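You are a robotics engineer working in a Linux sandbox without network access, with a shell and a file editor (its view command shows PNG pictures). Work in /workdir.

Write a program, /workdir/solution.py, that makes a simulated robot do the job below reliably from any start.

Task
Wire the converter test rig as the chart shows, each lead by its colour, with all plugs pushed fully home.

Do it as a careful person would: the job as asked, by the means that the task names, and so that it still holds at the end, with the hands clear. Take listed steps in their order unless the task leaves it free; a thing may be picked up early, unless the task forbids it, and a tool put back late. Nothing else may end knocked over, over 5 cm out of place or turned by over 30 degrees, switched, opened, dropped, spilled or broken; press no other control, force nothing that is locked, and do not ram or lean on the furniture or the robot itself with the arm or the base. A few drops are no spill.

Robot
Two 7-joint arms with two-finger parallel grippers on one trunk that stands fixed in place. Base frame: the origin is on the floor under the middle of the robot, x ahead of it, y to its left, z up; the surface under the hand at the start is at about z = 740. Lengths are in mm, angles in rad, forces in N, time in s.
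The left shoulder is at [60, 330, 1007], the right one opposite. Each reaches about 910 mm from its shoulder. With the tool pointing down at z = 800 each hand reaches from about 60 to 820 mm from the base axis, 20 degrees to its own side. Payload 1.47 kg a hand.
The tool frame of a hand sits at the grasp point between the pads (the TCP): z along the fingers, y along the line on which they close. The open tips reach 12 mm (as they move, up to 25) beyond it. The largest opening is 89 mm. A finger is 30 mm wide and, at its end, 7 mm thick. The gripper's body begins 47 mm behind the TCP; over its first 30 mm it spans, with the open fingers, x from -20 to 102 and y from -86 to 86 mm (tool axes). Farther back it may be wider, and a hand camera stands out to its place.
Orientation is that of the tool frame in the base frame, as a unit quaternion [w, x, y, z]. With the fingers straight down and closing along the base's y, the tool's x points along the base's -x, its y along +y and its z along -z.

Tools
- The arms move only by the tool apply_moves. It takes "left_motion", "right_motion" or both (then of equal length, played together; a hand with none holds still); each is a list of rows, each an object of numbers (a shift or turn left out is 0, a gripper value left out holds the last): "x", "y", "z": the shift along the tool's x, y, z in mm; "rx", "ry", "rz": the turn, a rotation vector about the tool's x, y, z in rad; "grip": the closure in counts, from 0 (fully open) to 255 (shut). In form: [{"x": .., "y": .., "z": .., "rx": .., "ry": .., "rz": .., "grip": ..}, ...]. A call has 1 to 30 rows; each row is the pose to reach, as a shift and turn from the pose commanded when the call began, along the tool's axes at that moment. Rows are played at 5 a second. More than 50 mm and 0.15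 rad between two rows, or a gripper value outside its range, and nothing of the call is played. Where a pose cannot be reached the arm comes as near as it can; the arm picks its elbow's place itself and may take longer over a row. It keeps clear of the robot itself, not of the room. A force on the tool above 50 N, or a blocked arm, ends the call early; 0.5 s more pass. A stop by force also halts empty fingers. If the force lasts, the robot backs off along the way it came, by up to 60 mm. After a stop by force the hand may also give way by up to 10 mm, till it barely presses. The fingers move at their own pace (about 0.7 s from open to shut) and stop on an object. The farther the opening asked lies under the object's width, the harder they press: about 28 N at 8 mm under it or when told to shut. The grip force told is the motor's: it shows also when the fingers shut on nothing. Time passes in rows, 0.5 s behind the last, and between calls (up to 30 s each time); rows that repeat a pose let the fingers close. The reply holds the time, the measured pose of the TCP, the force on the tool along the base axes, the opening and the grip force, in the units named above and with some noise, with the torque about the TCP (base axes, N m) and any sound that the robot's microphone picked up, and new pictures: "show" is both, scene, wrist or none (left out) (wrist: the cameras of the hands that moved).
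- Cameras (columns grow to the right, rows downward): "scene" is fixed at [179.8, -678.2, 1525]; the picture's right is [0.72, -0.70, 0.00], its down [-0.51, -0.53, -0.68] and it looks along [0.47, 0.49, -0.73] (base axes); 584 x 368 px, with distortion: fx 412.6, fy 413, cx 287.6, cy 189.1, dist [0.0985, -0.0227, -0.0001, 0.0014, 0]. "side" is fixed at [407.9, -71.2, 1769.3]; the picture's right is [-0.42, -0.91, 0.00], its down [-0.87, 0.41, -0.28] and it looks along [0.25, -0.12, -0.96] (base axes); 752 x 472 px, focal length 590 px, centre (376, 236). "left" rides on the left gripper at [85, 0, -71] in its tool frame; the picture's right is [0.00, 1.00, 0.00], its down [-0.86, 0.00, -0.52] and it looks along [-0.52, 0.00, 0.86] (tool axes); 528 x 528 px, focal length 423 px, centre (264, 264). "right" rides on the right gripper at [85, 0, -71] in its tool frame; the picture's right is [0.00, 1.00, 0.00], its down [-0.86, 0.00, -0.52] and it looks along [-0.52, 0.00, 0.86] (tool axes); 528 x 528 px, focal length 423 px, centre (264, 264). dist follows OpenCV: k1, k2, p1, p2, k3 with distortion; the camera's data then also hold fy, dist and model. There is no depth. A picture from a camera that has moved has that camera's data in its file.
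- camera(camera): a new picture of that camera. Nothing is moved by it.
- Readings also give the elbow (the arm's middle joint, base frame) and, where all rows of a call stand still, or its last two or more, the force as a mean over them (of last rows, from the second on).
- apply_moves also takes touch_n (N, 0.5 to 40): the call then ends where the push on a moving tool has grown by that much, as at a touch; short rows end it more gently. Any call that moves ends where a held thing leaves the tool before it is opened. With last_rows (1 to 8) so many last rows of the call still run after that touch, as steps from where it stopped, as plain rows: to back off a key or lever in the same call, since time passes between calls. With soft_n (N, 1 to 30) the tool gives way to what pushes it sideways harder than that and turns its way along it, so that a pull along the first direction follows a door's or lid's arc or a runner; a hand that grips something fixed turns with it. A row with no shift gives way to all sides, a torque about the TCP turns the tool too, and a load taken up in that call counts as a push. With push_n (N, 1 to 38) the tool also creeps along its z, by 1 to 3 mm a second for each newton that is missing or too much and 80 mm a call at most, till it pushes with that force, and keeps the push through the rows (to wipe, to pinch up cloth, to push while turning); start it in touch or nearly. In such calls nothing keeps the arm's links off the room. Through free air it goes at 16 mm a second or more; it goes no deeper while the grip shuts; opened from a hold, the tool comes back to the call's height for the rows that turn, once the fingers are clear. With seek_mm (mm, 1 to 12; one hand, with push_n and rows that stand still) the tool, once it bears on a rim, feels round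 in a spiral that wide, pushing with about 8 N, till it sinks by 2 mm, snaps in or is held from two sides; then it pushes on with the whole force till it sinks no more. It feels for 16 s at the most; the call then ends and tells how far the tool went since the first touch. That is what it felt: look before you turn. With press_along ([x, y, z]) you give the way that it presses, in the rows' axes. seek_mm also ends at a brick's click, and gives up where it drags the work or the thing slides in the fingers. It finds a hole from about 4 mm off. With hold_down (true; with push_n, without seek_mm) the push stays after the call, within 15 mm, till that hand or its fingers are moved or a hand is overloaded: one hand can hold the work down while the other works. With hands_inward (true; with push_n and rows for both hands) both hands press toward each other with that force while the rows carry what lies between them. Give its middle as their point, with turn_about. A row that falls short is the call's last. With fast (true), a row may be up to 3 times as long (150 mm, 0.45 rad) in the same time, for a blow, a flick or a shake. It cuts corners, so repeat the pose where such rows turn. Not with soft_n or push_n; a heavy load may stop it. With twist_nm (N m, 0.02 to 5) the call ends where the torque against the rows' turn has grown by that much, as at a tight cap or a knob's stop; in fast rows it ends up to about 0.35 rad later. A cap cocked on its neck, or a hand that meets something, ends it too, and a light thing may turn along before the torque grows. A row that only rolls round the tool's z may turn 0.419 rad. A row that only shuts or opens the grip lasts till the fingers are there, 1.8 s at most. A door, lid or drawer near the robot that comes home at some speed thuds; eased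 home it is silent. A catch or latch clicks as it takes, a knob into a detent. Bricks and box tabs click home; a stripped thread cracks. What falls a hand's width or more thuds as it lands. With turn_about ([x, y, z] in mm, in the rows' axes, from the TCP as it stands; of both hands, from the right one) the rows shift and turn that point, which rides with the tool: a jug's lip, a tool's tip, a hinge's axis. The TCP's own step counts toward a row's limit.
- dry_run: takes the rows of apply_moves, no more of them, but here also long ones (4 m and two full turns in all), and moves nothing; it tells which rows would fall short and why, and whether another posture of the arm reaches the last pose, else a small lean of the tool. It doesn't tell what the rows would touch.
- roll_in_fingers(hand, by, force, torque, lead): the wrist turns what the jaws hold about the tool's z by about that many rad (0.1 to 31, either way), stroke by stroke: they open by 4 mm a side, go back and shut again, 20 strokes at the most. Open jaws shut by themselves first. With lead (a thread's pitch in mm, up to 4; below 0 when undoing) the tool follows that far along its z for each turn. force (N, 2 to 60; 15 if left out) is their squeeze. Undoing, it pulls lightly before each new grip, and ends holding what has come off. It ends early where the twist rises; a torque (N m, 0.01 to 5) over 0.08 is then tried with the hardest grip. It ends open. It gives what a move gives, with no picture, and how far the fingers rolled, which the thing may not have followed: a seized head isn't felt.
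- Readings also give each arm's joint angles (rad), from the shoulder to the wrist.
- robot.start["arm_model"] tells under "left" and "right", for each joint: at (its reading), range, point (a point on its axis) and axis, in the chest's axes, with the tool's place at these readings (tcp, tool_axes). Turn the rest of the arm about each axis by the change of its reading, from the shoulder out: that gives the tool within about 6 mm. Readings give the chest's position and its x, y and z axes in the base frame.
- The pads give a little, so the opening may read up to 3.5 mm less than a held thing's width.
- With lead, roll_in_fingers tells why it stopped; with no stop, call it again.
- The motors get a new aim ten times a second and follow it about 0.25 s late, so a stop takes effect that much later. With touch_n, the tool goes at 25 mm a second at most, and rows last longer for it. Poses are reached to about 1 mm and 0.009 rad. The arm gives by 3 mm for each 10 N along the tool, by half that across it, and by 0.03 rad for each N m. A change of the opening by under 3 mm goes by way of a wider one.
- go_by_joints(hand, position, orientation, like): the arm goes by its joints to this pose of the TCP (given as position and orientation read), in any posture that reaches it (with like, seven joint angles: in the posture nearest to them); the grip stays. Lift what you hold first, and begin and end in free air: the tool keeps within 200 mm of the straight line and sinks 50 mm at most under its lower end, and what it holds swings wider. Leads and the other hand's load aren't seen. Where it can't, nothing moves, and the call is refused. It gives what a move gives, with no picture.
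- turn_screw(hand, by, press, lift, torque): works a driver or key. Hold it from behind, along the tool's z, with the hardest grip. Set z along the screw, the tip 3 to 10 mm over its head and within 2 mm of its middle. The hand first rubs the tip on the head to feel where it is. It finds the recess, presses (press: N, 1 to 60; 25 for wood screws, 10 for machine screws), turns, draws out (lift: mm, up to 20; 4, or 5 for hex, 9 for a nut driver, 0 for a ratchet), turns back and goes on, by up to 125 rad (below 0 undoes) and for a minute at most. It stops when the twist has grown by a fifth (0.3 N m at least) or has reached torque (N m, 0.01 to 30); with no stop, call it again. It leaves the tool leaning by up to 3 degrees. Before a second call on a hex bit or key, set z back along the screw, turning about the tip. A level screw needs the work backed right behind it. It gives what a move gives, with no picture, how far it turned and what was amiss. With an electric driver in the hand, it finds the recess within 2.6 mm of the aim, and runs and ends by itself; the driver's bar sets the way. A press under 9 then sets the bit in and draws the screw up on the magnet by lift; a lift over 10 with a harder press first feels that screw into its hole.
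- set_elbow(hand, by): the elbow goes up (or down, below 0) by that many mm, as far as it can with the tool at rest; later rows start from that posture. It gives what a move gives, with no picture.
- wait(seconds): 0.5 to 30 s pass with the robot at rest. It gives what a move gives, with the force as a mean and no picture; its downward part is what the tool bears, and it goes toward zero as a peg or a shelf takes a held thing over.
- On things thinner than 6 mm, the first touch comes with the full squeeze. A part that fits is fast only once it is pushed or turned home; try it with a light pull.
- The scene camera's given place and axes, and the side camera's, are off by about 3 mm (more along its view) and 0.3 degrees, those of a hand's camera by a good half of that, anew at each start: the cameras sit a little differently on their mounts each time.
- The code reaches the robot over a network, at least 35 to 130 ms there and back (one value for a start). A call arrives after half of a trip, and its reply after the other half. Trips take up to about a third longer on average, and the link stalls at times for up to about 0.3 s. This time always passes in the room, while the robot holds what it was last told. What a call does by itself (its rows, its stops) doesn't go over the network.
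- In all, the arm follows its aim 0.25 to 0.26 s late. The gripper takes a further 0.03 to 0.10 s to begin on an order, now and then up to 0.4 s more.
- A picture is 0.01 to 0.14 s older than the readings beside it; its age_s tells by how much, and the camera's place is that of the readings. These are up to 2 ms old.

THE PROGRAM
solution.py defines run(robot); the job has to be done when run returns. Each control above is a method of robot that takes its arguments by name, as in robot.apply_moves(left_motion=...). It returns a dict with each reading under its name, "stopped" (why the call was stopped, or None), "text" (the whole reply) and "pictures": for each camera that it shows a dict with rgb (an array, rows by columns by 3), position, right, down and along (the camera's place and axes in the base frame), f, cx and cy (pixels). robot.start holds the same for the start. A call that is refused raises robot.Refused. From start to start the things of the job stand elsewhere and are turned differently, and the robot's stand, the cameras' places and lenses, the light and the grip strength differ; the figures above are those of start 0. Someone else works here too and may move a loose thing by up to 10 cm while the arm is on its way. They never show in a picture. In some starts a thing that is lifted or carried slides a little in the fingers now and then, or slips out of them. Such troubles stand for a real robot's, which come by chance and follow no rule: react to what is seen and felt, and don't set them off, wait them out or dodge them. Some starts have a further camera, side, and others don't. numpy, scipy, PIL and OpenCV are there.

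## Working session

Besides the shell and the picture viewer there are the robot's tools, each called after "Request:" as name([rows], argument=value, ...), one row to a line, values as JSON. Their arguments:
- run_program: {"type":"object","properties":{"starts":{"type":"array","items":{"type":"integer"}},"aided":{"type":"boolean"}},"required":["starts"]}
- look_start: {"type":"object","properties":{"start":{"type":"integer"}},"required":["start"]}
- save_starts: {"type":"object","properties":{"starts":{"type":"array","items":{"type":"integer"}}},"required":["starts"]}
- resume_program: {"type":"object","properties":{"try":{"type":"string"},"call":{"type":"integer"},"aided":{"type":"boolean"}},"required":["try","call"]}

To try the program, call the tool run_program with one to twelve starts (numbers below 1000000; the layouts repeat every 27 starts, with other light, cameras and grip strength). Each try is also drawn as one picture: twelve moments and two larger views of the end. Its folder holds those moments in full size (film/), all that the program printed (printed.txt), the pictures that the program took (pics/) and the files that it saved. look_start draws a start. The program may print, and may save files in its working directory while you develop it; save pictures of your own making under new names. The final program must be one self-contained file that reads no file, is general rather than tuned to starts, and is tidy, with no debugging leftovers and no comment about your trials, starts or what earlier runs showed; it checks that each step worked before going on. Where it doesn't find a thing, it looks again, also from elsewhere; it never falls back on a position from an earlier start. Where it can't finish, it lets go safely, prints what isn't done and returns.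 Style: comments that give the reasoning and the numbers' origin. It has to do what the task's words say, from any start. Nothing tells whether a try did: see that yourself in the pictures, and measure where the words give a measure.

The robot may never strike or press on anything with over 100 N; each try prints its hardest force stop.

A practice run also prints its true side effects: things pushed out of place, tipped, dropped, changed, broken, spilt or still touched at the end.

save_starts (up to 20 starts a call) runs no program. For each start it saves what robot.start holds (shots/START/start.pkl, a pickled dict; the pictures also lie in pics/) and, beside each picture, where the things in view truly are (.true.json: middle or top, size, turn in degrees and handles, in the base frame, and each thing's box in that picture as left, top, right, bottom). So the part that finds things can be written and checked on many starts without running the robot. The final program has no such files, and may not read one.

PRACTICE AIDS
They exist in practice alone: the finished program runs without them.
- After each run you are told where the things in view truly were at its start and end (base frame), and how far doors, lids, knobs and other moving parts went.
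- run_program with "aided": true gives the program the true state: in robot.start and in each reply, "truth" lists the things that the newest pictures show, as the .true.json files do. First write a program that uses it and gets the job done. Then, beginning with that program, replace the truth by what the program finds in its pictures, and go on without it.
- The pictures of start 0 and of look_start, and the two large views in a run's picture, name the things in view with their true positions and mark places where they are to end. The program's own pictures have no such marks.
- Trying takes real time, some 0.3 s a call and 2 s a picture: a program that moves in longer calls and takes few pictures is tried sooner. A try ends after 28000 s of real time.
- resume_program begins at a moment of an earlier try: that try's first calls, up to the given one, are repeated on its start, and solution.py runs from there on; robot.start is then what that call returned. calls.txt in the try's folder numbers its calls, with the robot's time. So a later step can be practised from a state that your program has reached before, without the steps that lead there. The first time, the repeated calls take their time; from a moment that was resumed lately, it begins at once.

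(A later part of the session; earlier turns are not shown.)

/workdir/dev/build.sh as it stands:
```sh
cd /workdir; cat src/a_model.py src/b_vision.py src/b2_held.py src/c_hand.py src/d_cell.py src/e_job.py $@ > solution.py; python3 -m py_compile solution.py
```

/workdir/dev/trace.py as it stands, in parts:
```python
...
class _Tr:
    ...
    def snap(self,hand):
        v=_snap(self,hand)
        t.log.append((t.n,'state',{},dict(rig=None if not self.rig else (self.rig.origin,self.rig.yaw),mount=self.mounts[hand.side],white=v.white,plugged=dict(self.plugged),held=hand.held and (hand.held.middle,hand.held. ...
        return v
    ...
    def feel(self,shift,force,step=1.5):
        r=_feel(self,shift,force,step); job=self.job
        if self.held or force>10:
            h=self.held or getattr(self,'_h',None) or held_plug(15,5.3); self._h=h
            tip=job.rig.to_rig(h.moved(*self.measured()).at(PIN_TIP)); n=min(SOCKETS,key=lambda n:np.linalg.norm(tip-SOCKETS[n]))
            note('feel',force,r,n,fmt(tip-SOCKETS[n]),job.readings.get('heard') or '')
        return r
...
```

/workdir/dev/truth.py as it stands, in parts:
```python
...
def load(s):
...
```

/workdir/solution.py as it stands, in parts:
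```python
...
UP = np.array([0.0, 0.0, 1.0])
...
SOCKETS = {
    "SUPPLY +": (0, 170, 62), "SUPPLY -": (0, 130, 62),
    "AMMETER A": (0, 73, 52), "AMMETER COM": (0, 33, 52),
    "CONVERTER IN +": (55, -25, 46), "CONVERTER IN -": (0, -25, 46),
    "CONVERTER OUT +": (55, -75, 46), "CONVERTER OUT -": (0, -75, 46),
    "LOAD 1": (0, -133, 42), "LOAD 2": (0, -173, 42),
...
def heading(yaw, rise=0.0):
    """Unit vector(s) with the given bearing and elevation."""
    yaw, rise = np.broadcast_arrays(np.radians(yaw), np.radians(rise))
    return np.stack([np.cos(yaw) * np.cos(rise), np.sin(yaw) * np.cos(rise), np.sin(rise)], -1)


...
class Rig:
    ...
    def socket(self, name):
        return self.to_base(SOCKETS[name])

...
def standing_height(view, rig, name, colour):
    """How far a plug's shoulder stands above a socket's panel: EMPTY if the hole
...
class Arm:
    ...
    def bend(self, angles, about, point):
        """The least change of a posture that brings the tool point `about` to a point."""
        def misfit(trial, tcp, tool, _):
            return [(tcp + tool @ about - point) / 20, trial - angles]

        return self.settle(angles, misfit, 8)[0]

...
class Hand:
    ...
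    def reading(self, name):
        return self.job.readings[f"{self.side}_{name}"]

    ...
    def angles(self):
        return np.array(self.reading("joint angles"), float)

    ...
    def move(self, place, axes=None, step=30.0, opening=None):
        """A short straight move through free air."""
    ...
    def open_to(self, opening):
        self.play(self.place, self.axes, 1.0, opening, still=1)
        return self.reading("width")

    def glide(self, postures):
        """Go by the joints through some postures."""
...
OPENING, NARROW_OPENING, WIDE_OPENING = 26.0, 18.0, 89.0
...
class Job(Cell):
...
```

```bash
cd /workdir && python3 - <<'E'
import pickle,numpy as np
st=pickle.load(open('shots/17/start.pkl','rb')); print(np.round(st['arm_model']['right']['range'],2).tolist())
E
ls runs/021_start120/pics | sed -n '30,70p' | grep png | tr '\n' ' '; sed -n '50,66p' runs/021_start120/calls.txt | cut -c1-120
```

```text
[[-3.05, 3.05], [-2.02, 2.06], [-3.05, 3.05], [-0.05, 3.16], [-3.05, 3.05], [-1.66, 3.11], [-3.05, 3.05]]
038_left.png 040_left.png 043_left.png 046_left.png 054_left.png 057_left.png 062_left.png 072_left.png 084_left.png 090_left.png 092_left.png 100_right.png 102_right.png 107_right.png 115_right.png 117_right.png 119_right.png 122_right.png 129_right.png 135_right.png 137_right.png 50 75.7 s camera
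51 77.0 s apply_moves
52 78.4 s go_by_joints
53 79.5 s go_by_joints
54 81.1 s go_by_joints
55 82.8 s go_by_joints
56 83.9 s go_by_joints
57 85.0 s go_by_joints
58 85.1 s camera
59 86.4 s apply_moves
60 90.0 s apply_moves
61 93.5 s apply_moves
62 95.5 s apply_moves
63 96.3 s apply_moves
64 97.5 s apply_moves
65 101.0 s apply_moves
66 102.6 s apply_moves
```

```bash
cd /workdir && cat > dev/seat.py <<'E'
# ---- dev: true height of a plug after each stage of the push ----
def _truth(job,hand,name,tag):
    r=job.robot.camera(camera=hand.side); s=job.rig.socket(name); t=r['truth']; t=t['things'] if isinstance(t,dict) else t
    ps=[p for p in t if 'plug' in p['name'] and np.hypot(*(np.array(p['centre'])-s)[:2])<12]
    z=748+SOCKETS[name][2]
    print('SEAT',name,tag,[(p['centre'][2]-z-10.5,p['foot_top_z'][0]-z+17,p['foot_top_z'][1]-z-38,p['tilt']) for p in ps[:1]],hand.reading('ft_force'))
def _push_home(self,hand,colour,name,yaw,forces):
    self.plugged[name],hand.held=colour,None; self.pressed.discard(name)
    for k,force in enumerate((20.,14.,20.)):
        if k:
            hand.move(hand.place+2*UP); hand.open_to(0)
        hand.feel(-(14+force)*UP,force,step=2); _truth(self,hand,name,f'push{k}')
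        hand.open_to(OPENING-2); _truth(self,hand,name,f'open{k}')
    hand.move(hand.place-45*hand.axes[:,2],step=15)
    height=standing_height(self.snap(hand),self.rig,name,colour); _truth(self,hand,name,f'back {height} {"snap" in hand.sounds}')
    hand.glide([hand.arm.bend(hand.angles(),np.zeros(3),hand.place-(30+SOCKETS[name][0])*heading(yaw)+30*UP)])
    return height
Job.push_home=_push_home
_heights=Job.heights
def _h(self):
    r=_heights(self)
    for n in SOCKETS: _truth(self,self.active,n,'end')
    return r
Job.heights=_h
E
python3 - <<'E'
s=open('/workdir/dev/seat.py').read()
s=s.replace("    print('SEAT',","    _seat.write(' '.join(map(str,('SEAT',").replace("hand.reading('ft_force'))\n","hand.reading('ft_force'))))+'\\n'); _seat.flush()\n").replace("def _truth","_seat=open('seat.txt','w')\ndef _truth",1)
open('/workdir/dev/seat.py','w').write(s)
E
cp solution.py dev/final_021.py; sh dev/build.sh dev/seat.py dev/trace.py; head -8 dev/seat.py | tail -3
```

```text
    z=748+SOCKETS[name][2]
    _seat.write(' '.join(map(str,('SEAT',name,tag,[(p['centre'][2]-z-10.5,p['foot_top_z'][0]-z+17,p['foot_top_z'][1]-z-38,p['tilt']) for p in ps[:1]],hand.reading('ft_force'))))+'\n'); _seat.flush()
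def _push_home(self,hand,colour,name,yaw,forces):
```

Request:
run_program(starts=[120,125], aided=true)

```text
start 120: the program ran to its end; ended at 617 s after 511 calls; force stops 0; side effects: none; picture: runs/022_start120/film.png
truly, at the start (base frame, mm): red patch lead middle [685.0, 132.0, 751.0]; red banana plug middle [593.0, 109.0, 754.0], turned -91.0 degrees; red banana plug middle [591.0, 149.0, 754.0], turned 93.0 degrees; yellow patch lead middle [579.0, -116.0, 751.0]; yellow banana plug middle [557.0, -23.0, 754.0], turned 179.0 degrees; yellow banana plug middle [597.0, -22.0, 754.0], turned 5.0 degrees; black patch lead middle [683.0, 217.0, 750.0]; black banana plug middle [570.0, 193.0, 754.0], turned -89.0 degrees; black banana plug middle [569.0, 233.0, 754.0], turned 92.0 degrees; green patch lead middle [703.0, -387.0, 751.0]; green banana plug middle [610.0, -411.0, 754.0], turned -95.0 degrees; green banana plug middle [609.0, -371.0, 754.0], turned 97.0 degrees; blue patch lead middle [711.0, -472.0, 751.0]; blue banana plug middle [613.0, -496.0, 754.0], turned -89.0 degrees; blue banana plug middle [612.0, -456.0, 754.0], turned -89.0 degrees
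truly, at the end (base frame, mm): red patch lead middle [694.0, 26.0, 843.0]; red banana plug middle [700.0, 42.0, 821.0], turned -11.0 degrees; red banana plug middle [703.0, -55.0, 811.0], turned -53.0 degrees; yellow patch lead middle [771.0, -103.0, 875.0]; yellow banana plug middle [762.0, -151.0, 805.0], turned 66.0 degrees; yellow banana plug middle [705.0, -95.0, 811.0], turned -9.0 degrees; black patch lead middle [685.0, -48.0, 819.0]; black banana plug middle [701.0, 2.0, 821.0], turned 1.0 degrees; black banana plug middle [707.0, -153.0, 805.0], turned -54.0 degrees; green patch lead middle [762.0, -255.0, 871.0]; green banana plug middle [763.0, -201.0, 805.0], turned 26.0 degrees; green banana plug middle [710.0, -261.0, 801.0], turned 10.0 degrees; blue patch lead middle [743.0, -255.0, 879.0]; blue banana plug middle [709.0, -203.0, 805.0], turned 47.0 degrees; blue banana plug middle [712.0, -300.0, 801.0], turned 14.0 degrees
The yellow plug is in AMMETER COM.
The yellow plug is in CONVERTER IN +.
The green plug is in LOAD 1.
The green plug is in CONVERTER OUT +.
The black plug is in SUPPLY -.
The black plug is in CONVERTER IN -.
The red plug is in SUPPLY +.
The red plug is in AMMETER A.
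The blue plug is in LOAD 2.
The blue plug is in CONVERTER OUT -.
All ten plugs are home.

start 125: the program ran to its end; ended at 579 s after 510 calls; force stops 0; side effects: none; picture: runs/022_start125/film.png
truly, at the start (base frame, mm): red patch lead middle [610.0, 79.0, 751.0]; red banana plug middle [516.0, 64.0, 754.0], turned -96.0 degrees; red banana plug middle [518.0, 104.0, 754.0], turned 88.0 degrees; yellow patch lead middle [484.0, -159.0, 751.0]; yellow banana plug middle [469.0, -65.0, 754.0], turned 174.0 degrees; yellow banana plug middle [509.0, -67.0, 754.0], turned 1.0 degrees; black patch lead middle [615.0, 164.0, 750.0]; black banana plug middle [500.0, 150.0, 754.0], turned -94.0 degrees; black banana plug middle [502.0, 189.0, 754.0], turned 88.0 degrees; green patch lead middle [585.0, -440.0, 751.0]; green banana plug middle [491.0, -456.0, 754.0], turned -100.0 degrees; green banana plug middle [493.0, -416.0, 754.0], turned 93.0 degrees; blue patch lead middle [586.0, -525.0, 751.0]; blue banana plug middle [486.0, -541.0, 754.0], turned -94.0 degrees; blue banana plug middle [488.0, -501.0, 754.0], turned -94.0 degrees; converter test rig middle [644.0, -183.0, 783.0], turned -93.0 degrees
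truly, at the end (base frame, mm): red patch lead middle [623.0, -59.0, 893.0]; red banana plug middle [618.0, -12.0, 821.0], turned -10.0 degrees; red banana plug middle [613.0, -108.0, 811.0], turned -52.0 degrees; yellow patch lead middle [679.0, -162.0, 869.0]; yellow banana plug middle [663.0, -209.0, 805.0], turned 52.0 degrees; yellow banana plug middle [611.0, -148.0, 811.0], turned -10.0 degrees; black patch lead middle [594.0, -103.0, 817.0]; black banana plug middle [616.0, -52.0, 821.0], turned 9.0 degrees; black banana plug middle [608.0, -206.0, 805.0], turned -51.0 degrees; green patch lead middle [657.0, -314.0, 867.0]; green banana plug middle [660.0, -259.0, 805.0], turned 22.0 degrees; green banana plug middle [603.0, -314.0, 801.0], turned 5.0 degrees; blue patch lead middle [639.0, -311.0, 876.0]; blue banana plug middle [606.0, -256.0, 805.0], turned 45.0 degrees; blue banana plug middle [601.0, -354.0, 801.0], turned 3.0 degrees; test rig kit board middle [584.0, -180.0, 744.0], turned -93.0 degrees
The yellow plug is in AMMETER COM.
The yellow plug is in CONVERTER IN +.
The green plug is in LOAD 1.
The green plug has slid in the fingers.
The green plug is in CONVERTER OUT +.
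The black plug is in SUPPLY -.
The black plug is in CONVERTER IN -.
The red plug is in SUPPLY +.
The red plug is in AMMETER A.
The blue plug is in LOAD 2.
The blue plug is in CONVERTER OUT -.
All ten plugs are home.
```

```bash
cd /workdir; for r in runs/022_start120 runs/022_start125; do echo $r; cat $r/seat.txt | cut -c1-220; done; cat dev/seat.py
```

```text
runs/022_start120
SEAT AMMETER COM push0 [(0.5, 0.0, 1.0, 3)] [-2.8, 0.1, 2.1]
SEAT AMMETER COM open0 [(0.5, 0.0, 0.0, 1)] [0.5, 0.7, 0.6]
SEAT AMMETER COM push1 [(0.5, 0.0, 0.0, 1)] [-0.9, 0.3, 1.3]
SEAT AMMETER COM open1 [(0.5, 0.0, 0.0, 1)] [-0.1, 0.0, -1.1]
SEAT AMMETER COM push2 [(0.5, 0.0, 0.0, 1)] [-1.2, 1.4, 1.3]
SEAT AMMETER COM open2 [(0.5, 0.0, 0.0, 1)] [-0.5, -0.3, 0.1]
SEAT AMMETER COM back -1.0 True [(0.5, 0.0, 0.0, 1)] [-0.1, 0.2, -0.8]
SEAT CONVERTER IN + push0 [(0.5, 0.0, 0.0, 2)] [-1.4, 0.0, 0.4]
SEAT CONVERTER IN + open0 [(0.5, 0.0, 0.0, 1)] [0.9, -0.5, 0.1]
SEAT CONVERTER IN + push1 [(0.5, 0.0, 0.0, 1)] [-0.3, -1.0, 1.4]
SEAT CONVERTER IN + open1 [(0.5, 0.0, 0.0, 1)] [-0.1, -0.9, 0.4]
SEAT CONVERTER IN + push2 [(0.5, 0.0, 0.0, 2)] [-2.0, -1.2, 0.6]
SEAT CONVERTER IN + open2 [(0.5, 0.0, 0.0, 1)] [-0.7, -0.7, 0.0]
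SEAT CONVERTER IN + back -0.25 True [(0.5, 0.0, 0.0, 1)] [-0.3, 0.1, -0.3]
SEAT LOAD 1 push0 [(3.5, 4.0, 4.0, 4)] [-3.7, 0.1, -0.5]
SEAT LOAD 1 open0 [(4.5, 4.0, 4.0, 1)] [-0.8, 0.6, 0.6]
SEAT LOAD 1 push1 [(0.5, 0.0, 0.0, 1)] [-0.5, 0.9, 1.0]
SEAT LOAD 1 open1 [(0.5, 0.0, 0.0, 1)] [-0.7, 0.1, 0.6]
SEAT LOAD 1 push2 [(0.5, 0.0, 0.0, 1)] [-2.5, 0.0, -0.5]
SEAT LOAD 1 open2 [(0.5, 0.0, 0.0, 1)] [-0.2, 0.1, 0.0]
SEAT LOAD 1 back -0.25 True [(0.5, 0.0, 0.0, 1)] [0.0, -0.9, -0.4]
SEAT CONVERTER OUT + push0 [(0.5, 0.0, 0.0, 2)] [-0.3, 0.4, 0.4]
SEAT CONVERTER OUT + open0 [(0.5, 0.0, 0.0, 1)] [0.3, 1.8, 3.0]
SEAT CONVERTER OUT + push1 [(0.5, 0.0, 0.0, 1)] [0.0, -1.0, -0.2]
SEAT CONVERTER OUT + open1 [(0.5, 0.0, 0.0, 1)] [0.0, 0.0, -0.4]
SEAT CONVERTER OUT + push2 [(0.5, 0.0, 0.0, 2)] [1.2, 0.1, 1.7]
SEAT CONVERTER OUT + open2 [(0.5, 0.0, 0.0, 1)] [-0.1, -0.2, 0.5]
SEAT CONVERTER OUT + back 0.0 True [(0.5, 0.0, 0.0, 1)] [0.1, 0.2, -0.1]
SEAT SUPPLY - push0 [(4.5, 4.0, 5.0, 5)] [-3.7, 0.8, 2.1]
SEAT SUPPLY - open0 [(4.5, 5.0, 5.0, 0)] [0.3, -0.2, -0.5]
SEAT SUPPLY - push1 [(0.5, 0.0, 1.0, 2)] [1.3, 0.5, 1.1]
SEAT SUPPLY - open1 [(0.5, 1.0, 1.0, 1)] [0.7, 1.2, 2.3]
SEAT SUPPLY - push2 [(0.5, 0.0, 0.0, 1)] [-1.6, 0.1, 1.5]
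SEAT SUPPLY - open2 [(0.5, 0.0, 0.0, 1)] [0.4, 0.4, 1.2]
SEAT SUPPLY - back 0.0 True [(0.5, 0.0, 0.0, 1)] [0.2, -0.2, 0.2]
SEAT CONVERTER IN - push0 [(4.5, 4.0, 5.0, 4)] [-3.0, 2.6, 2.1]
SEAT CONVERTER IN - open0 [(5.5, 5.0, 5.0, 0)] [0.3, -0.1, 0.5]
SEAT CONVERTER IN - push1 [(4.5, 4.0, 5.0, 2)] [-1.6, 2.6, 1.3]
SEAT CONVERTER IN - open1 [(4.5, 5.0, 5.0, 1)] [0.2, -0.1, -0.3]
SEAT CONVERTER IN - push2 [(4.5, 4.0, 5.0, 3)] [-2.1, 1.9, 1.4]
SEAT CONVERTER IN - open2 [(4.5, 4.0, 4.0, 0)] [0.1, 0.5, -0.9]
SEAT CONVERTER IN - back 3.5 False [(4.5, 4.0, 4.0, 0)] [0.3, 0.8, -0.7]
SEAT CONVERTER IN - push0 [(0.5, 0.0, 1.0, 2)] [-3.3, 2.1, 1.8]
SEAT CONVERTER IN - open0 [(0.5, 0.0, 0.0, 1)] [0.0, -0.8, 0.1]
SEAT CONVERTER IN - push1 [(0.5, 0.0, 0.0, 1)] [-1.8, 2.6, 3.2]
SEAT CONVERTER IN - open1 [(0.5, 0.0, 0.0, 1)] [-0.4, 0.2, 0.1]
SEAT CONVERTER IN - push2 [(0.5, 0.0, 0.0, 2)] [-1.6, 1.5, 1.7]
SEAT CONVERTER IN - open2 [(0.5, 0.0, 0.0, 1)] [-0.6, -0.5, -1.0]
SEAT CONVERTER IN - back 0.25 True [(0.5, 0.0, 0.0, 1)] [0.0, 0.3, -0.2]
SEAT SUPPLY + push0 [(0.5, 0.0, 1.0, 2)] [0.6, 0.4, 1.3]
SEAT SUPPLY + open0 [(0.5, 0.0, 1.0, 1)] [-0.4, 0.0, 4.7]
SEAT SUPPLY + push1 [(0.5, 0.0, 0.0, 1)] [0.3, -0.2, 1.8]
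SEAT SUPPLY + open1 [(0.5, 0.0, 0.0, 1)] [0.5, 0.9, 3.2]
SEAT SUPPLY + push2 [(0.5, 0.0, 0.0, 1)] [-1.4, -0.3, 0.3]
SEAT SUPPLY + open2 [(0.5, 0.0, 0.0, 1)] [1.2, 0.4, 0.8]
SEAT SUPPLY + back -0.5 True [(0.5, 0.0, 0.0, 1)] [0.0, -0.7, 0.3]
SEAT AMMETER A push0 [(3.5, 3.0, 4.0, 4)] [-3.9, 1.5, 1.1]
SEAT AMMETER A open0 [(4.5, 4.0, 4.0, 0)] [-0.2, 0.3, 0.6]
SEAT AMMETER A push1 [(0.5, 0.0, 1.0, 2)] [0.4, 2.2, -0.2]
SEAT AMMETER A open1 [(0.5, 0.0, 1.0, 1)] [-0.2, 1.1, 0.4]
SEAT AMMETER A push2 [(0.5, 0.0, 0.0, 2)] [-1.3, 2.0, 1.6]
SEAT AMMETER A open2 [(0.5, 0.0, 0.0, 1)] [-0.9, 0.5, -0.1]
SEAT AMMETER A back -0.75 True [(0.5, 0.0, 0.0, 1)] [0.0, 0.1, 0.7]
SEAT LOAD 2 push0 [(0.5, 0.0, 0.0, 2)] [-1.2, 0.4, 0.5]
SEAT LOAD 2 open0 [(0.5, 0.0, 0.0, 1)] [0.1, 2.0, 3.2]
SEAT LOAD 2 push1 [(0.5, 0.0, 0.0, 2)] [-1.4, 0.9, 1.3]
SEAT LOAD 2 open1 [(0.5, 0.0, 0.0, 1)] [0.1, 0.2, -0.3]
SEAT LOAD 2 push2 [(0.5, 0.0, 0.0, 2)] [-2.0, 1.6, 2.7]
SEAT LOAD 2 open2 [(0.5, 0.0, 0.0, 1)] [0.3, 1.2, 2.5]
SEAT LOAD 2 back 0.0 True [(0.5, 0.0, 0.0, 1)] [0.2, 0.8, -0.4]
SEAT CONVERTER OUT - push0 [(0.5, 0.0, 0.0, 2)] [-0.9, 0.6, 0.9]
SEAT CONVERTER OUT - open0 [(0.5, 0.0, 0.0, 1)] [-0.4, 0.5, 0.0]
SEAT CONVERTER OUT - push1 [(0.5, 0.0, 0.0, 2)] [0.4, 0.2, 0.8]
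SEAT CONVERTER OUT - open1 [(0.5, 0.0, 0.0, 1)] [0.6, 0.8, -0.9]
SEAT CONVERTER OUT - push2 [(0.5, 0.0, 0.0, 2)] [0.7, 0.6, 1.7]
SEAT CONVERTER OUT - open2 [(0.5, 0.0, 0.0, 1)] [-0.1, 0.5, 0.2]
SEAT CONVERTER OUT - back 0.0 True [(0.5, 0.0, 0.0, 1)] [0.7, 0.0, 0.0]
SEAT SUPPLY + end [(0.5, 0.0, 0.0, 0)] [0.8, 0.6, -0.3]
SEAT SUPPLY - end [(0.5, 0.0, 0.0, 0)] [0.8, 0.6, -0.3]
SEAT AMMETER A end [(0.5, 0.0, 0.0, 0)] [0.8, 0.6, -0.3]
SEAT AMMETER COM end [(0.5, 0.0, 0.0, 0)] [0.8, 0.6, -0.3]
SEAT CONVERTER IN + end [(0.5, 0.0, 0.0, 0)] [0.8, 0.6, -0.3]
SEAT CONVERTER IN - end [(0.5, 0.0, 0.0, 0)] [0.8, 0.6, -0.3]
SEAT CONVERTER OUT + end [(0.5, 0.0, 0.0, 0)] [0.8, 0.6, -0.3]
SEAT CONVERTER OUT - end [(0.5, 0.0, 0.0, 1)] [0.8, 0.6, -0.3]
SEAT LOAD 1 end [(0.5, 0.0, 0.0, 0)] [0.8, 0.6, -0.3]
SEAT LOAD 2 end [(0.5, 0.0, 0.0, 0)] [0.8, 0.6, -0.3]
runs/022_start125
SEAT AMMETER COM push0 [(0.5, 0.0, 0.0, 2)] [1.0, 0.2, 1.0]
SEAT AMMETER COM open0 [(0.5, 0.0, 0.0, 1)] [-1.0, 0.7, 0.3]
SEAT AMMETER COM push1 [(0.5, 0.0, 0.0, 1)] [1.1, -0.2, 1.4]
SEAT AMMETER COM open1 [(0.5, 0.0, 0.0, 1)] [-0.2, -0.8, 0.7]
SEAT AMMETER COM push2 [(0.5, 0.0, 0.0, 1)] [-0.1, 1.3, 0.5]
SEAT AMMETER COM open2 [(0.5, 0.0, 0.0, 1)] [0.7, -1.1, 0.0]
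SEAT AMMETER COM back -1.0 True [(0.5, 0.0, 0.0, 1)] [0.8, -0.2, 0.3]
SEAT CONVERTER IN + push0 [(0.5, 0.0, 0.0, 0)] [-0.6, 0.4, -0.7]
SEAT CONVERTER IN + open0 [(0.5, 0.0, 0.0, 0)] [0.5, -0.6, 0.4]
SEAT CONVERTER IN + push1 [(0.5, 0.0, 0.0, 1)] [-0.3, -0.2, 0.2]
SEAT CONVERTER IN + open1 [(0.5, 0.0, 0.0, 1)] [0.0, 0.4, -0.9]
SEAT CONVERTER IN + push2 [(0.5, 0.0, 0.0, 1)] [0.5, 0.0, -0.2]
SEAT CONVERTER IN + open2 [(0.5, 0.0, 0.0, 1)] [0.4, -0.1, -0.3]
SEAT CONVERTER IN + back 0.25 True [(0.5, 0.0, 0.0, 1)] [0.6, 0.3, 0.1]
SEAT LOAD 1 push0 [(0.5, 0.0, 0.0, 2)] [-1.2, -1.2, 0.5]
SEAT LOAD 1 open0 [(0.5, 0.0, 0.0, 1)] [0.3, 0.0, -0.7]
SEAT LOAD 1 push1 [(-0.5, 0.0, 0.0, 0)] [0.8, -0.6, 1.1]
SEAT LOAD 1 open1 [(-0.5, 0.0, 0.0, 0)] [-0.3, -0.4, 0.0]
SEAT LOAD 1 push2 [(0.5, 0.0, 0.0, 0)] [-0.6, 1.7, 0.8]
SEAT LOAD 1 open2 [(0.5, 0.0, 0.0, 0)] [-0.3, -0.2, -0.7]
SEAT LOAD 1 back -0.25 True [(0.5, 0.0, 0.0, 0)] [-0.2, -0.4, -0.9]
SEAT CONVERTER OUT + push0 [(-0.5, 0.0, 0.0, 0)] [0.1, -0.2, 0.4]
SEAT CONVERTER OUT + open0 [(-0.5, 0.0, 0.0, 0)] [0.6, -0.5, 0.2]
SEAT CONVERTER OUT + push1 [(0.5, 0.0, 0.0, 1)] [-0.1, -0.9, 0.4]
SEAT CONVERTER OUT + open1 [(0.5, 0.0, 0.0, 1)] [0.0, -0.2, 0.6]
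SEAT CONVERTER OUT + push2 [(0.5, 0.0, 0.0, 1)] [-1.1, -1.1, 0.5]
SEAT CONVERTER OUT + open2 [(0.5, 0.0, 0.0, 1)] [0.8, 0.6, 0.5]
SEAT CONVERTER OUT + back -0.25 True [(0.5, 0.0, 0.0, 1)] [-0.8, -1.0, 0.3]
SEAT SUPPLY - push0 [(5.5, 5.0, 6.0, 4)] [-3.1, 0.2, 2.0]
SEAT SUPPLY - open0 [(5.5, 6.0, 6.0, 1)] [0.2, -0.6, 0.6]
SEAT SUPPLY - push1 [(5.5, 5.0, 6.0, 5)] [-4.1, 0.4, 1.8]
SEAT SUPPLY - open1 [(5.5, 6.0, 6.0, 1)] [-0.1, -0.5, 1.1]
SEAT SUPPLY - push2 [(6.5, 6.0, 7.0, 5)] [-3.5, 0.3, 1.9]
SEAT SUPPLY - open2 [(6.5, 6.0, 6.0, 1)] [-0.4, 0.9, 1.6]
SEAT SUPPLY - back 6.25 False [(6.5, 6.0, 6.0, 1)] [0.5, 0.6, 0.7]
SEAT SUPPLY - push0 [(0.5, 0.0, 0.0, 1)] [1.0, -0.2, 0.3]
SEAT SUPPLY - open0 [(0.5, 0.0, 0.0, 1)] [0.1, -0.4, 0.8]
SEAT SUPPLY - push1 [(0.5, 0.0, 0.0, 1)] [0.2, -0.1, 0.3]
SEAT SUPPLY - open1 [(0.5, 0.0, 0.0, 1)] [0.9, -0.3, 0.1]
SEAT SUPPLY - push2 [(0.5, 0.0, 0.0, 1)] [-0.5, -0.1, 0.0]
SEAT SUPPLY - open2 [(0.5, 0.0, 0.0, 1)] [-0.2, 0.5, -1.0]
SEAT SUPPLY - back 0.25 True [(0.5, 0.0, 0.0, 1)] [0.1, 0.7, -0.1]
SEAT CONVERTER IN - push0 [(0.5, 0.0, 0.0, 2)] [-0.4, 2.2, 1.2]
SEAT CONVERTER IN - open0 [(0.5, 0.0, 0.0, 1)] [-0.1, 0.5, -1.2]
SEAT CONVERTER IN - push1 [(0.5, 0.0, 0.0, 2)] [0.1, 1.5, 0.8]
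SEAT CONVERTER IN - open1 [(0.5, 0.0, 0.0, 1)] [-0.1, 0.1, 0.1]
SEAT CONVERTER IN - push2 [(0.5, 0.0, 0.0, 2)] [-1.0, 1.1, 0.4]
SEAT CONVERTER IN - open2 [(0.5, 0.0, 0.0, 1)] [-0.8, 0.1, 0.9]
SEAT CONVERTER IN - back -0.25 True [(0.5, 0.0, 0.0, 1)] [0.3, 0.4, -0.5]
SEAT SUPPLY + push0 [(0.5, 0.0, 0.0, 2)] [-3.8, 1.6, -0.6]
SEAT SUPPLY + open0 [(0.5, 0.0, 0.0, 1)] [0.4, 0.0, 0.1]
SEAT SUPPLY + push1 [(0.5, 0.0, 0.0, 1)] [-0.7, 0.2, 0.3]
SEAT SUPPLY + open1 [(0.5, 0.0, 0.0, 1)] [0.6, 0.5, 0.1]
SEAT SUPPLY + push2 [(0.5, 0.0, 0.0, 1)] [-1.5, 0.5, -0.3]
SEAT SUPPLY + open2 [(0.5, 0.0, 0.0, 1)] [-0.2, -0.2, -0.4]
SEAT SUPPLY + back -0.5 True [(0.5, 0.0, 0.0, 1)] [0.2, 0.1, -0.3]
SEAT AMMETER A push0 [(0.5, 0.0, 0.0, 2)] [-0.1, 1.0, 0.9]
SEAT AMMETER A open0 [(0.5, 0.0, 0.0, 1)] [-0.2, 0.4, 0.5]
SEAT AMMETER A push1 [(0.5, 0.0, 0.0, 1)] [-1.0, 1.7, 0.4]
SEAT AMMETER A open1 [(0.5, 0.0, 0.0, 1)] [0.1, 0.6, -0.5]
SEAT AMMETER A push2 [(0.5, 0.0, 0.0, 1)] [-0.1, 0.8, 0.1]
SEAT AMMETER A open2 [(0.5, 0.0, 0.0, 1)] [1.0, 0.5, 0.3]
SEAT AMMETER A back -0.5 True [(0.5, 0.0, 0.0, 1)] [0.0, 0.0, 0.7]
SEAT LOAD 2 push0 [(0.5, 0.0, 0.0, 1)] [-1.9, 0.4, 0.8]
SEAT LOAD 2 open0 [(0.5, 0.0, 0.0, 1)] [0.0, 0.2, -0.1]
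SEAT LOAD 2 push1 [(0.5, 0.0, 0.0, 1)] [0.2, -0.4, 0.8]
SEAT LOAD 2 open1 [(0.5, 0.0, 0.0, 1)] [-0.8, -0.5, -0.4]
SEAT LOAD 2 push2 [(0.5, 0.0, 0.0, 1)] [-1.2, 0.8, 0.3]
SEAT LOAD 2 open2 [(0.5, 0.0, 0.0, 1)] [-0.4, 0.5, 0.6]
SEAT LOAD 2 back -0.25 True [(0.5, 0.0, 0.0, 1)] [0.5, 0.0, 0.1]
SEAT CONVERTER OUT - push0 [(0.5, 0.0, 0.0, 1)] [2.1, 1.3, 1.4]
SEAT CONVERTER OUT - open0 [(0.5, 0.0, 0.0, 1)] [0.4, -0.5, 0.4]
SEAT CONVERTER OUT - push1 [(0.5, 0.0, 0.0, 1)] [-0.1, 2.1, 0.3]
SEAT CONVERTER OUT - open1 [(0.5, 0.0, 0.0, 1)] [0.6, -0.4, 0.0]
SEAT CONVERTER OUT - push2 [(0.5, 0.0, 0.0, 1)] [0.5, 0.7, 0.3]
SEAT CONVERTER OUT - open2 [(0.5, 0.0, 0.0, 1)] [0.1, -0.3, -0.5]
SEAT CONVERTER OUT - back 0.25 True [(0.5, 0.0, 0.0, 1)] [0.3, 0.0, -0.7]
SEAT SUPPLY + end [(0.5, 0.0, 0.0, 0)] [-0.1, 0.0, 0.3]
SEAT SUPPLY - end [(0.5, 0.0, 0.0, 0)] [-0.1, 0.0, 0.3]
SEAT AMMETER A end [(0.5, 0.0, 0.0, 0)] [-0.1, 0.0, 0.3]
SEAT AMMETER COM end [(0.5, 0.0, 0.0, 0)] [-0.1, 0.0, 0.3]
SEAT CONVERTER IN + end [(0.5, 0.0, 0.0, 0)] [-0.1, 0.0, 0.3]
SEAT CONVERTER IN - end [(0.5, 0.0, 0.0, 0)] [-0.1, 0.0, 0.3]
SEAT CONVERTER OUT + end [(0.5, 0.0, 0.0, 0)] [-0.1, 0.0, 0.3]
SEAT CONVERTER OUT - end [(0.5, 0.0, 0.0, 1)] [-0.1, 0.0, 0.3]
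SEAT LOAD 1 end [(0.5, 0.0, 0.0, 0)] [-0.1, 0.0, 0.3]
SEAT LOAD 2 end [(0.5, 0.0, 0.0, 0)] [-0.1, 0.0, 0.3]
# ---- dev: true height of a plug after each stage of the push ----
_seat=open('seat.txt','w')
def _truth(job,hand,name,tag):
    r=job.robot.camera(camera=hand.side); s=job.rig.socket(name); t=r['truth']; t=t['things'] if isinstance(t,dict) else t
    ps=[p for p in t if 'plug' in p['name'] and np.hypot(*(np.array(p['centre'])-s)[:2])<12]
    z=748+SOCKETS[name][2]
    _seat.write(' '.join(map(str,('SEAT',name,tag,[(p['centre'][2]-z-10.5,p['foot_top_z'][0]-z+17,p['foot_top_z'][1]-z-38,p['tilt']) for p in ps[:1]],hand.reading('ft_force'))))+'\n'); _seat.flush()
def _push_home(self,hand,colour,name,yaw,forces):
    self.plugged[name],hand.held=colour,None; self.pressed.discard(name)
    for k,force in enumerate((20.,14.,20.)):
        if k:
            hand.move(hand.place+2*UP); hand.open_to(0)
        hand.feel(-(14+force)*UP,force,step=2); _truth(self,hand,name,f'push{k}')
        hand.open_to(OPENING-2); _truth(self,hand,name,f'open{k}')
    hand.move(hand.place-45*hand.axes[:,2],step=15)
    height=standing_height(self.snap(hand),self.rig,name,colour); _truth(self,hand,name,f'back {height} {"snap" in hand.sounds}')
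    hand.glide([hand.arm.bend(hand.angles(),np.zeros(3),hand.place-(30+SOCKETS[name][0])*heading(yaw)+30*UP)])
    return height
Job.push_home=_push_home
_heights=Job.heights
def _h(self):
    r=_heights(self)
    for n in SOCKETS: _truth(self,self.active,n,'end')
    return r
Job.heights=_h
```

```bash
cd /workdir; wc -l src/*.py; cat src/c_hand.py
```

```text
  210 src/a_model.py
  108 src/b2_held.py
  453 src/b_vision.py
  250 src/c_hand.py
  177 src/d_cell.py
  607 src/e_job.py
 1805 total


# ---------------------------------------------------------------------------
# Moving
# ---------------------------------------------------------------------------
class Arm:
    """The arm's kinematics.  Left to itself the robot lets the elbow roll down when
    the hand lies level, until the forearm rests on the table.  So postures are
    worked out here and long moves are made by the joints."""

    # Balls round forearm and wrist as (back along the forearm, along the wrist's
    # hinge, radius).  The wrist hangs in a bracket on one side of its hinge.
    BALLS = np.array([(0, 25, 45), (0, 0, 45), (0, -50, 42), (60, -50, 38), (120, -25, 40),
                      (180, 0, 45), (260, 0, 55)], float)

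    def __init__(self, start, side):
        model = start["arm_model"][side]
        chest, origin = np.array(start["chest axes"], float).T, np.array(start["chest position"], float)
        self.at = np.array(model["at"])
        self.low, self.high = np.array(model["range"], float).T
        self.low[3] = 0.55  # the elbow is straight at 0.4, where the arm can no longer give
        self.points = np.array(model["point"]) @ chest.T + origin
        self.lines = unit(np.array(model["axis"]) @ chest.T)
        self.skews = np.cross(np.eye(3), self.lines[:, None])
        self.tcp = chest @ model["tcp"] + origin
        self.tool = Rotation.from_matrix(chest @ np.array(model["tool_axes"]).T).as_matrix()
        self.shoulder = self.points[0]
        self.sign = np.sign(self.lines[0, 2])  # the left arm counts its lengthwise joints the other way

    def forward(self, angles):
        """For rows of joint angles: the TCP, the tool's axes and the balls' middles."""
        change = (np.atleast_2d(angles) - self.at)[..., None, None]
        turns = np.eye(3) + np.sin(change) * self.skews + (1 - np.cos(change)) * (self.skews @ self.skews)
        axes, shift = np.eye(3), np.zeros(3)
        for k, point in enumerate(self.points):
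            if k == 5:
                wrist, forearm, hinge = axes @ point + shift, self.sign * axes @ self.lines[4], axes @ self.lines[5]
            shift = shift + (axes @ (point - turns[:, k] @ point)[..., None])[..., 0]
            axes = axes @ turns[:, k]
        balls = wrist[:, None] - self.BALLS[:, :1] * forearm[:, None] + self.BALLS[:, 1:2] * hinge[:, None]
        return axes @ self.tcp + shift, axes @ self.tool, balls

    def settle(self, angles, misfit, rounds):
        """Damped Gauss-Newton on misfit(angles, tcp, tool, balls), shy of the joints' ends."""
        for _ in range(rounds):
            trial = angles + np.vstack([np.zeros(7), 1e-5 * np.eye(7)])
            over = np.maximum(trial - self.high + 0.2, 0) + np.maximum(self.low + 0.2 - trial, 0)
            errors = np.hstack(misfit(trial, *self.forward(trial)) + [8 * over])
            jacobian = (errors[1:] - errors[0]) / 1e-5
            step = np.linalg.solve(jacobian @ jacobian.T + 0.5 * np.eye(7), -jacobian @ errors[0])
            angles = angles + step * min(1.0, 0.4 / max(np.abs(step).max(), 1e-9))
            if np.abs(step).max() < 2e-3:
                break
        return angles, errors[0] @ errors[0]

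    def postures(self, place, axes):
        """The elbow-up postures for a pose, one for each flip of the wrist, as (strain, angles)."""
        def misfit(angles, tcp, tool, balls):
            low = np.maximum(BOARD_HEIGHT + 25 + self.BALLS[:, 2] - balls[..., 2], 0)
            return [(tcp - place) / 4, 30 * np.cross(tool, axes, axis=-2).sum(-1),
                    angles[:, [2, 4]] * (1.0, 0.25), low / 40]

        # Begin with the arm upright, facing the wrist, and the last three angles exact.
        facing = np.radians(bearing(place - 250 * axes[:, 2] - self.shoulder))
        angles = np.array([self.sign * facing, 0.5, 0, 2.0, 0, 0, 0])
        rest = self.forward(angles)[1][0].T @ axes
        first, last = np.arctan2(rest[1, 2], rest[0, 2]), np.arctan2(rest[2, 1], -rest[2, 0])
        found = []
        for flip in (0, 1):
            angles[5] = (2 * flip - 1) * np.arccos(np.clip(rest[2, 2], -1, 1))
            angles[[4, 6]] = np.radians(wrap(self.sign * np.degrees([first, last]) + 180 * flip))
            posture, strain = self.settle(angles, misfit, 40)
            tcp, tool, _ = self.forward(posture)
            if (np.linalg.norm(tcp[0] - place) < 1 and np.linalg.norm(turn_between(tool[0], axes)) < 0.01
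                    and (posture > self.low + 0.08).all() and (posture < self.high - 0.08).all() and strain < 3):
                found.append((strain, posture))
        return sorted(found, key=lambda f: f[0])

    def solve(self, place, axes, like=None):
        """The easiest posture for a pose, or the one nearest to `like`; None if out of reach."""
        found = self.postures(place, axes)
        if like is not None:
            found.sort(key=lambda f: f[0] + np.linalg.norm(f[1] - like))
        return found[0][1] if found else None

    def bend(self, angles, about, point):
        """The least change of a posture that brings the tool point `about` to a point."""
        def misfit(trial, tcp, tool, _):
            return [(tcp + tool @ about - point) / 20, trial - angles]

        return self.settle(angles, misfit, 8)[0]

    def stages(self, first, last, about, slack):
        """Postures from first to last, enough of them to keep the tool point `about`
        within slack of a straight line when the joints turn evenly in between."""
        tcp, tool, _ = self.forward([first, last])
        a, b = tcp + tool @ about
        for count in range(1, 6):
            shares = np.arange(1, count) / count
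            postures = [first, *(self.bend(first + t * (last - first), about, a + t * (b - a)) for t in shares), last]
            tcp, tool, _ = self.forward(in_between(postures))
            points = tcp + tool @ about - a
            along = np.clip(points @ unit(b - a), 0, np.linalg.norm(b - a))
            if np.linalg.norm(points - along[:, None] * unit(b - a), axis=1).max() < slack:
                break
        return postures[1:]


def in_between(postures):
    """Postures no more than 0.06 rad apart along a chain of them."""
    return np.vstack([np.linspace(a, b, int(np.abs(b - a).max() / 0.06) + 2) for a, b in zip(postures, postures[1:])])


class Hand:
    """One hand, moved in base coordinates.

    Rows count from the commanded pose, which is not reported, and each call ends
    about 0.5 mm off it at random.  So the commanded pose is carried along here
    and only drawn gently towards the readings."""

    def __init__(self, job, side):
        self.job, self.robot, self.side = job, job.robot, side
        self.arm = Arm(job.robot.start, side)
        self.place, self.axes = self.measured()
        self.held, self.marks = None, None  # the plug in the tool frame, and its outline in the picture
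        self.sounds = []

    def reading(self, name):
        return self.job.readings[f"{self.side}_{name}"]

    def measured(self):
        w, x, y, z = self.reading("orientation")
        return np.array(self.reading("position"), float), Rotation.from_quat([x, y, z, w]).as_matrix()

    def angles(self):
        return np.array(self.reading("joint angles"), float)

    def grips(self):
        """Whether the fingers stand at a plug's width, or that and a cable's."""
        return 2 * BODY_RADIUS - 3.5 < self.reading("width") < 2 * BODY_RADIUS + 5

    def command(self, control, place, axes, **arguments):
        """Make a call that is to end at a pose and take in its reply; True if the hand arrived."""
        try:
            self.job.readings = reply = control(**arguments)
        except self.robot.Refused as refusal:
            raise Trouble(f"the {self.side} arm refused a move: {refusal}") from None
        self.sounds += str(reply.get("heard")).replace(",", " ").split()
        self.place, self.axes = self.measured()
        shift, twist = self.place - place, turn_between(axes, self.axes)
        arrived = not reply["stopped"] and np.linalg.norm(shift) < 5 and np.linalg.norm(twist) < 0.04
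        if arrived:
            self.place, self.axes = place + 0.3 * shift, axes @ turn(0.3 * twist)
        return arrived

    def play(self, place, axes, step, opening=None, still=0, **options):
        """One call along a straight line, step mm to a row; True if the hand arrived."""
        shift, twist = self.axes.T @ (place - self.place), turn_between(self.axes, axes)
        count = int(np.clip(np.ceil(max(np.linalg.norm(shift) / step, np.linalg.norm(twist) / 0.1)), 1, 30 - still))
        rows = [dict(zip(("x", "y", "z", "rx", "ry", "rz"), map(float, np.append(shift, twist) * min(k / count, 1))))
                for k in range(1, count + still + 1)]
        if opening is not None:
            for row in rows:
                row["grip"] = int(round(255 * (1 - opening / 89.0)))
        return self.command(self.robot.apply_moves, place, axes, **{f"{self.side}_motion": rows}, **options)

    def stuck(self):
        reason = str(self.job.readings["stopped"] or "it fell short").split(";")[0]
        return Trouble(f"the {self.side} hand stopped on its way: {reason}")

    def move(self, place, axes=None, step=30.0, opening=None):
        """A short straight move through free air."""
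        axes = self.axes if axes is None else axes
        for _ in range(2):  # after a push the commanded pose can lie some mm from where it was thought to
            if self.play(place, axes, step, opening):
                return
            if self.job.readings["stopped"]:
                break
        raise self.stuck()

    def feel(self, shift, force, step=1.5):
        """Creep along shift until the push has grown by force; True at a touch."""
        self.play(self.place + shift, self.axes, step, touch_n=force)
        return bool(self.job.readings["stopped"])

    def open_to(self, opening):
        self.play(self.place, self.axes, 1.0, opening, still=1)
        return self.reading("width")

    def glide(self, postures):
        """Go by the joints through some postures."""
        for angles in postures:
            (place,), (axes,), _ = self.arm.forward(angles)
            x, y, z, w = Rotation.from_matrix(axes).as_quat()
            if not self.command(self.robot.go_by_joints, place, axes, hand=self.side, position=place.tolist(),
                                orientation=[float(v) for v in (w, x, y, z)], like=angles.tolist()):
                raise self.stuck()


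def hand_points(opening):
    """Points about 12 mm apart on the outside of the hand: (pads, all the rest)."""
    def skin(low, high):
        sides = [np.linspace(a, b, int(np.ceil((b - a) / 12)) + 1) for a, b in zip(low, high)]
        points = np.array(np.meshgrid(*sides)).reshape(3, -1).T
        return points[box_distance(points, low, high) > -1e-6]

    boxes = finger_boxes(opening)
    pads, rest = boxes[::5], [b for k, b in enumerate(boxes) if k % 5] + list(HAND_BOXES)
    return np.vstack([skin(*b) for b in pads]), np.vstack([skin(*b) for b in rest])


def hand_distance(place, axes, opening, points):
    """Distance from the hand to the nearest of some points in the room."""
    if not len(points):
        return np.inf
    local = (points - place) @ axes
    return min(box_distance(local, *box).min() for box in finger_boxes(opening) + list(HAND_BOXES))


def held_plug(lean, bite, flipped=False, slide=0.0):
    """The plug in the tool frame when its pin leans from -x (flipped: +x) towards the
    fingers' direction by lean and its axis lies `bite` inside the pads' outermost corner.
    Unless the pads slide towards the pin, the shoulder stands 3.5 mm proud of them, so
    that it meets the panel first."""
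    sin, cos, side = np.sin(np.radians(lean)), np.cos(np.radians(lean)), -1 if flipped else 1
    axis, outward = np.array([-side * cos, 0, sin]), np.array([side * sin, 0, cos])
    along = PAD_HALF * cos + PAD_END * sin + 3.5 - slide - SHOULDER
    return Plug(along * axis + (PAD_HALF * abs(sin) + PAD_END * cos - bite) * outward, axis)


def is_pinched(held):
    """Whether the pads reach past the axis somewhere along the plug's body."""
    x, _, z = held.spine()[2:8].T
    return np.minimum(PAD_HALF - np.abs(x), PAD_END - z).max() > 0.8


def pose_for(held, middle, axis, across):
    """Tool pose that puts a held plug at middle and along axis, with the fingers
    closing as nearly as possible along `across`."""
    def frame(a, b):
        b = unit(b - a * (a @ b))
        return np.column_stack([a, b, np.cross(a, b)])

    axes = frame(axis, across) @ frame(held.axis, np.array([0.0, 1.0, 0.0])).T
    return middle - axes @ held.middle, axes


def upright_pose(held, tip, yaw):
    """Tool pose with the plug upright, its tip at `tip`, the fingers pointing towards yaw."""
    return pose_for(held, tip + PIN_TIP * UP, -UP, heading(yaw - 90))
```

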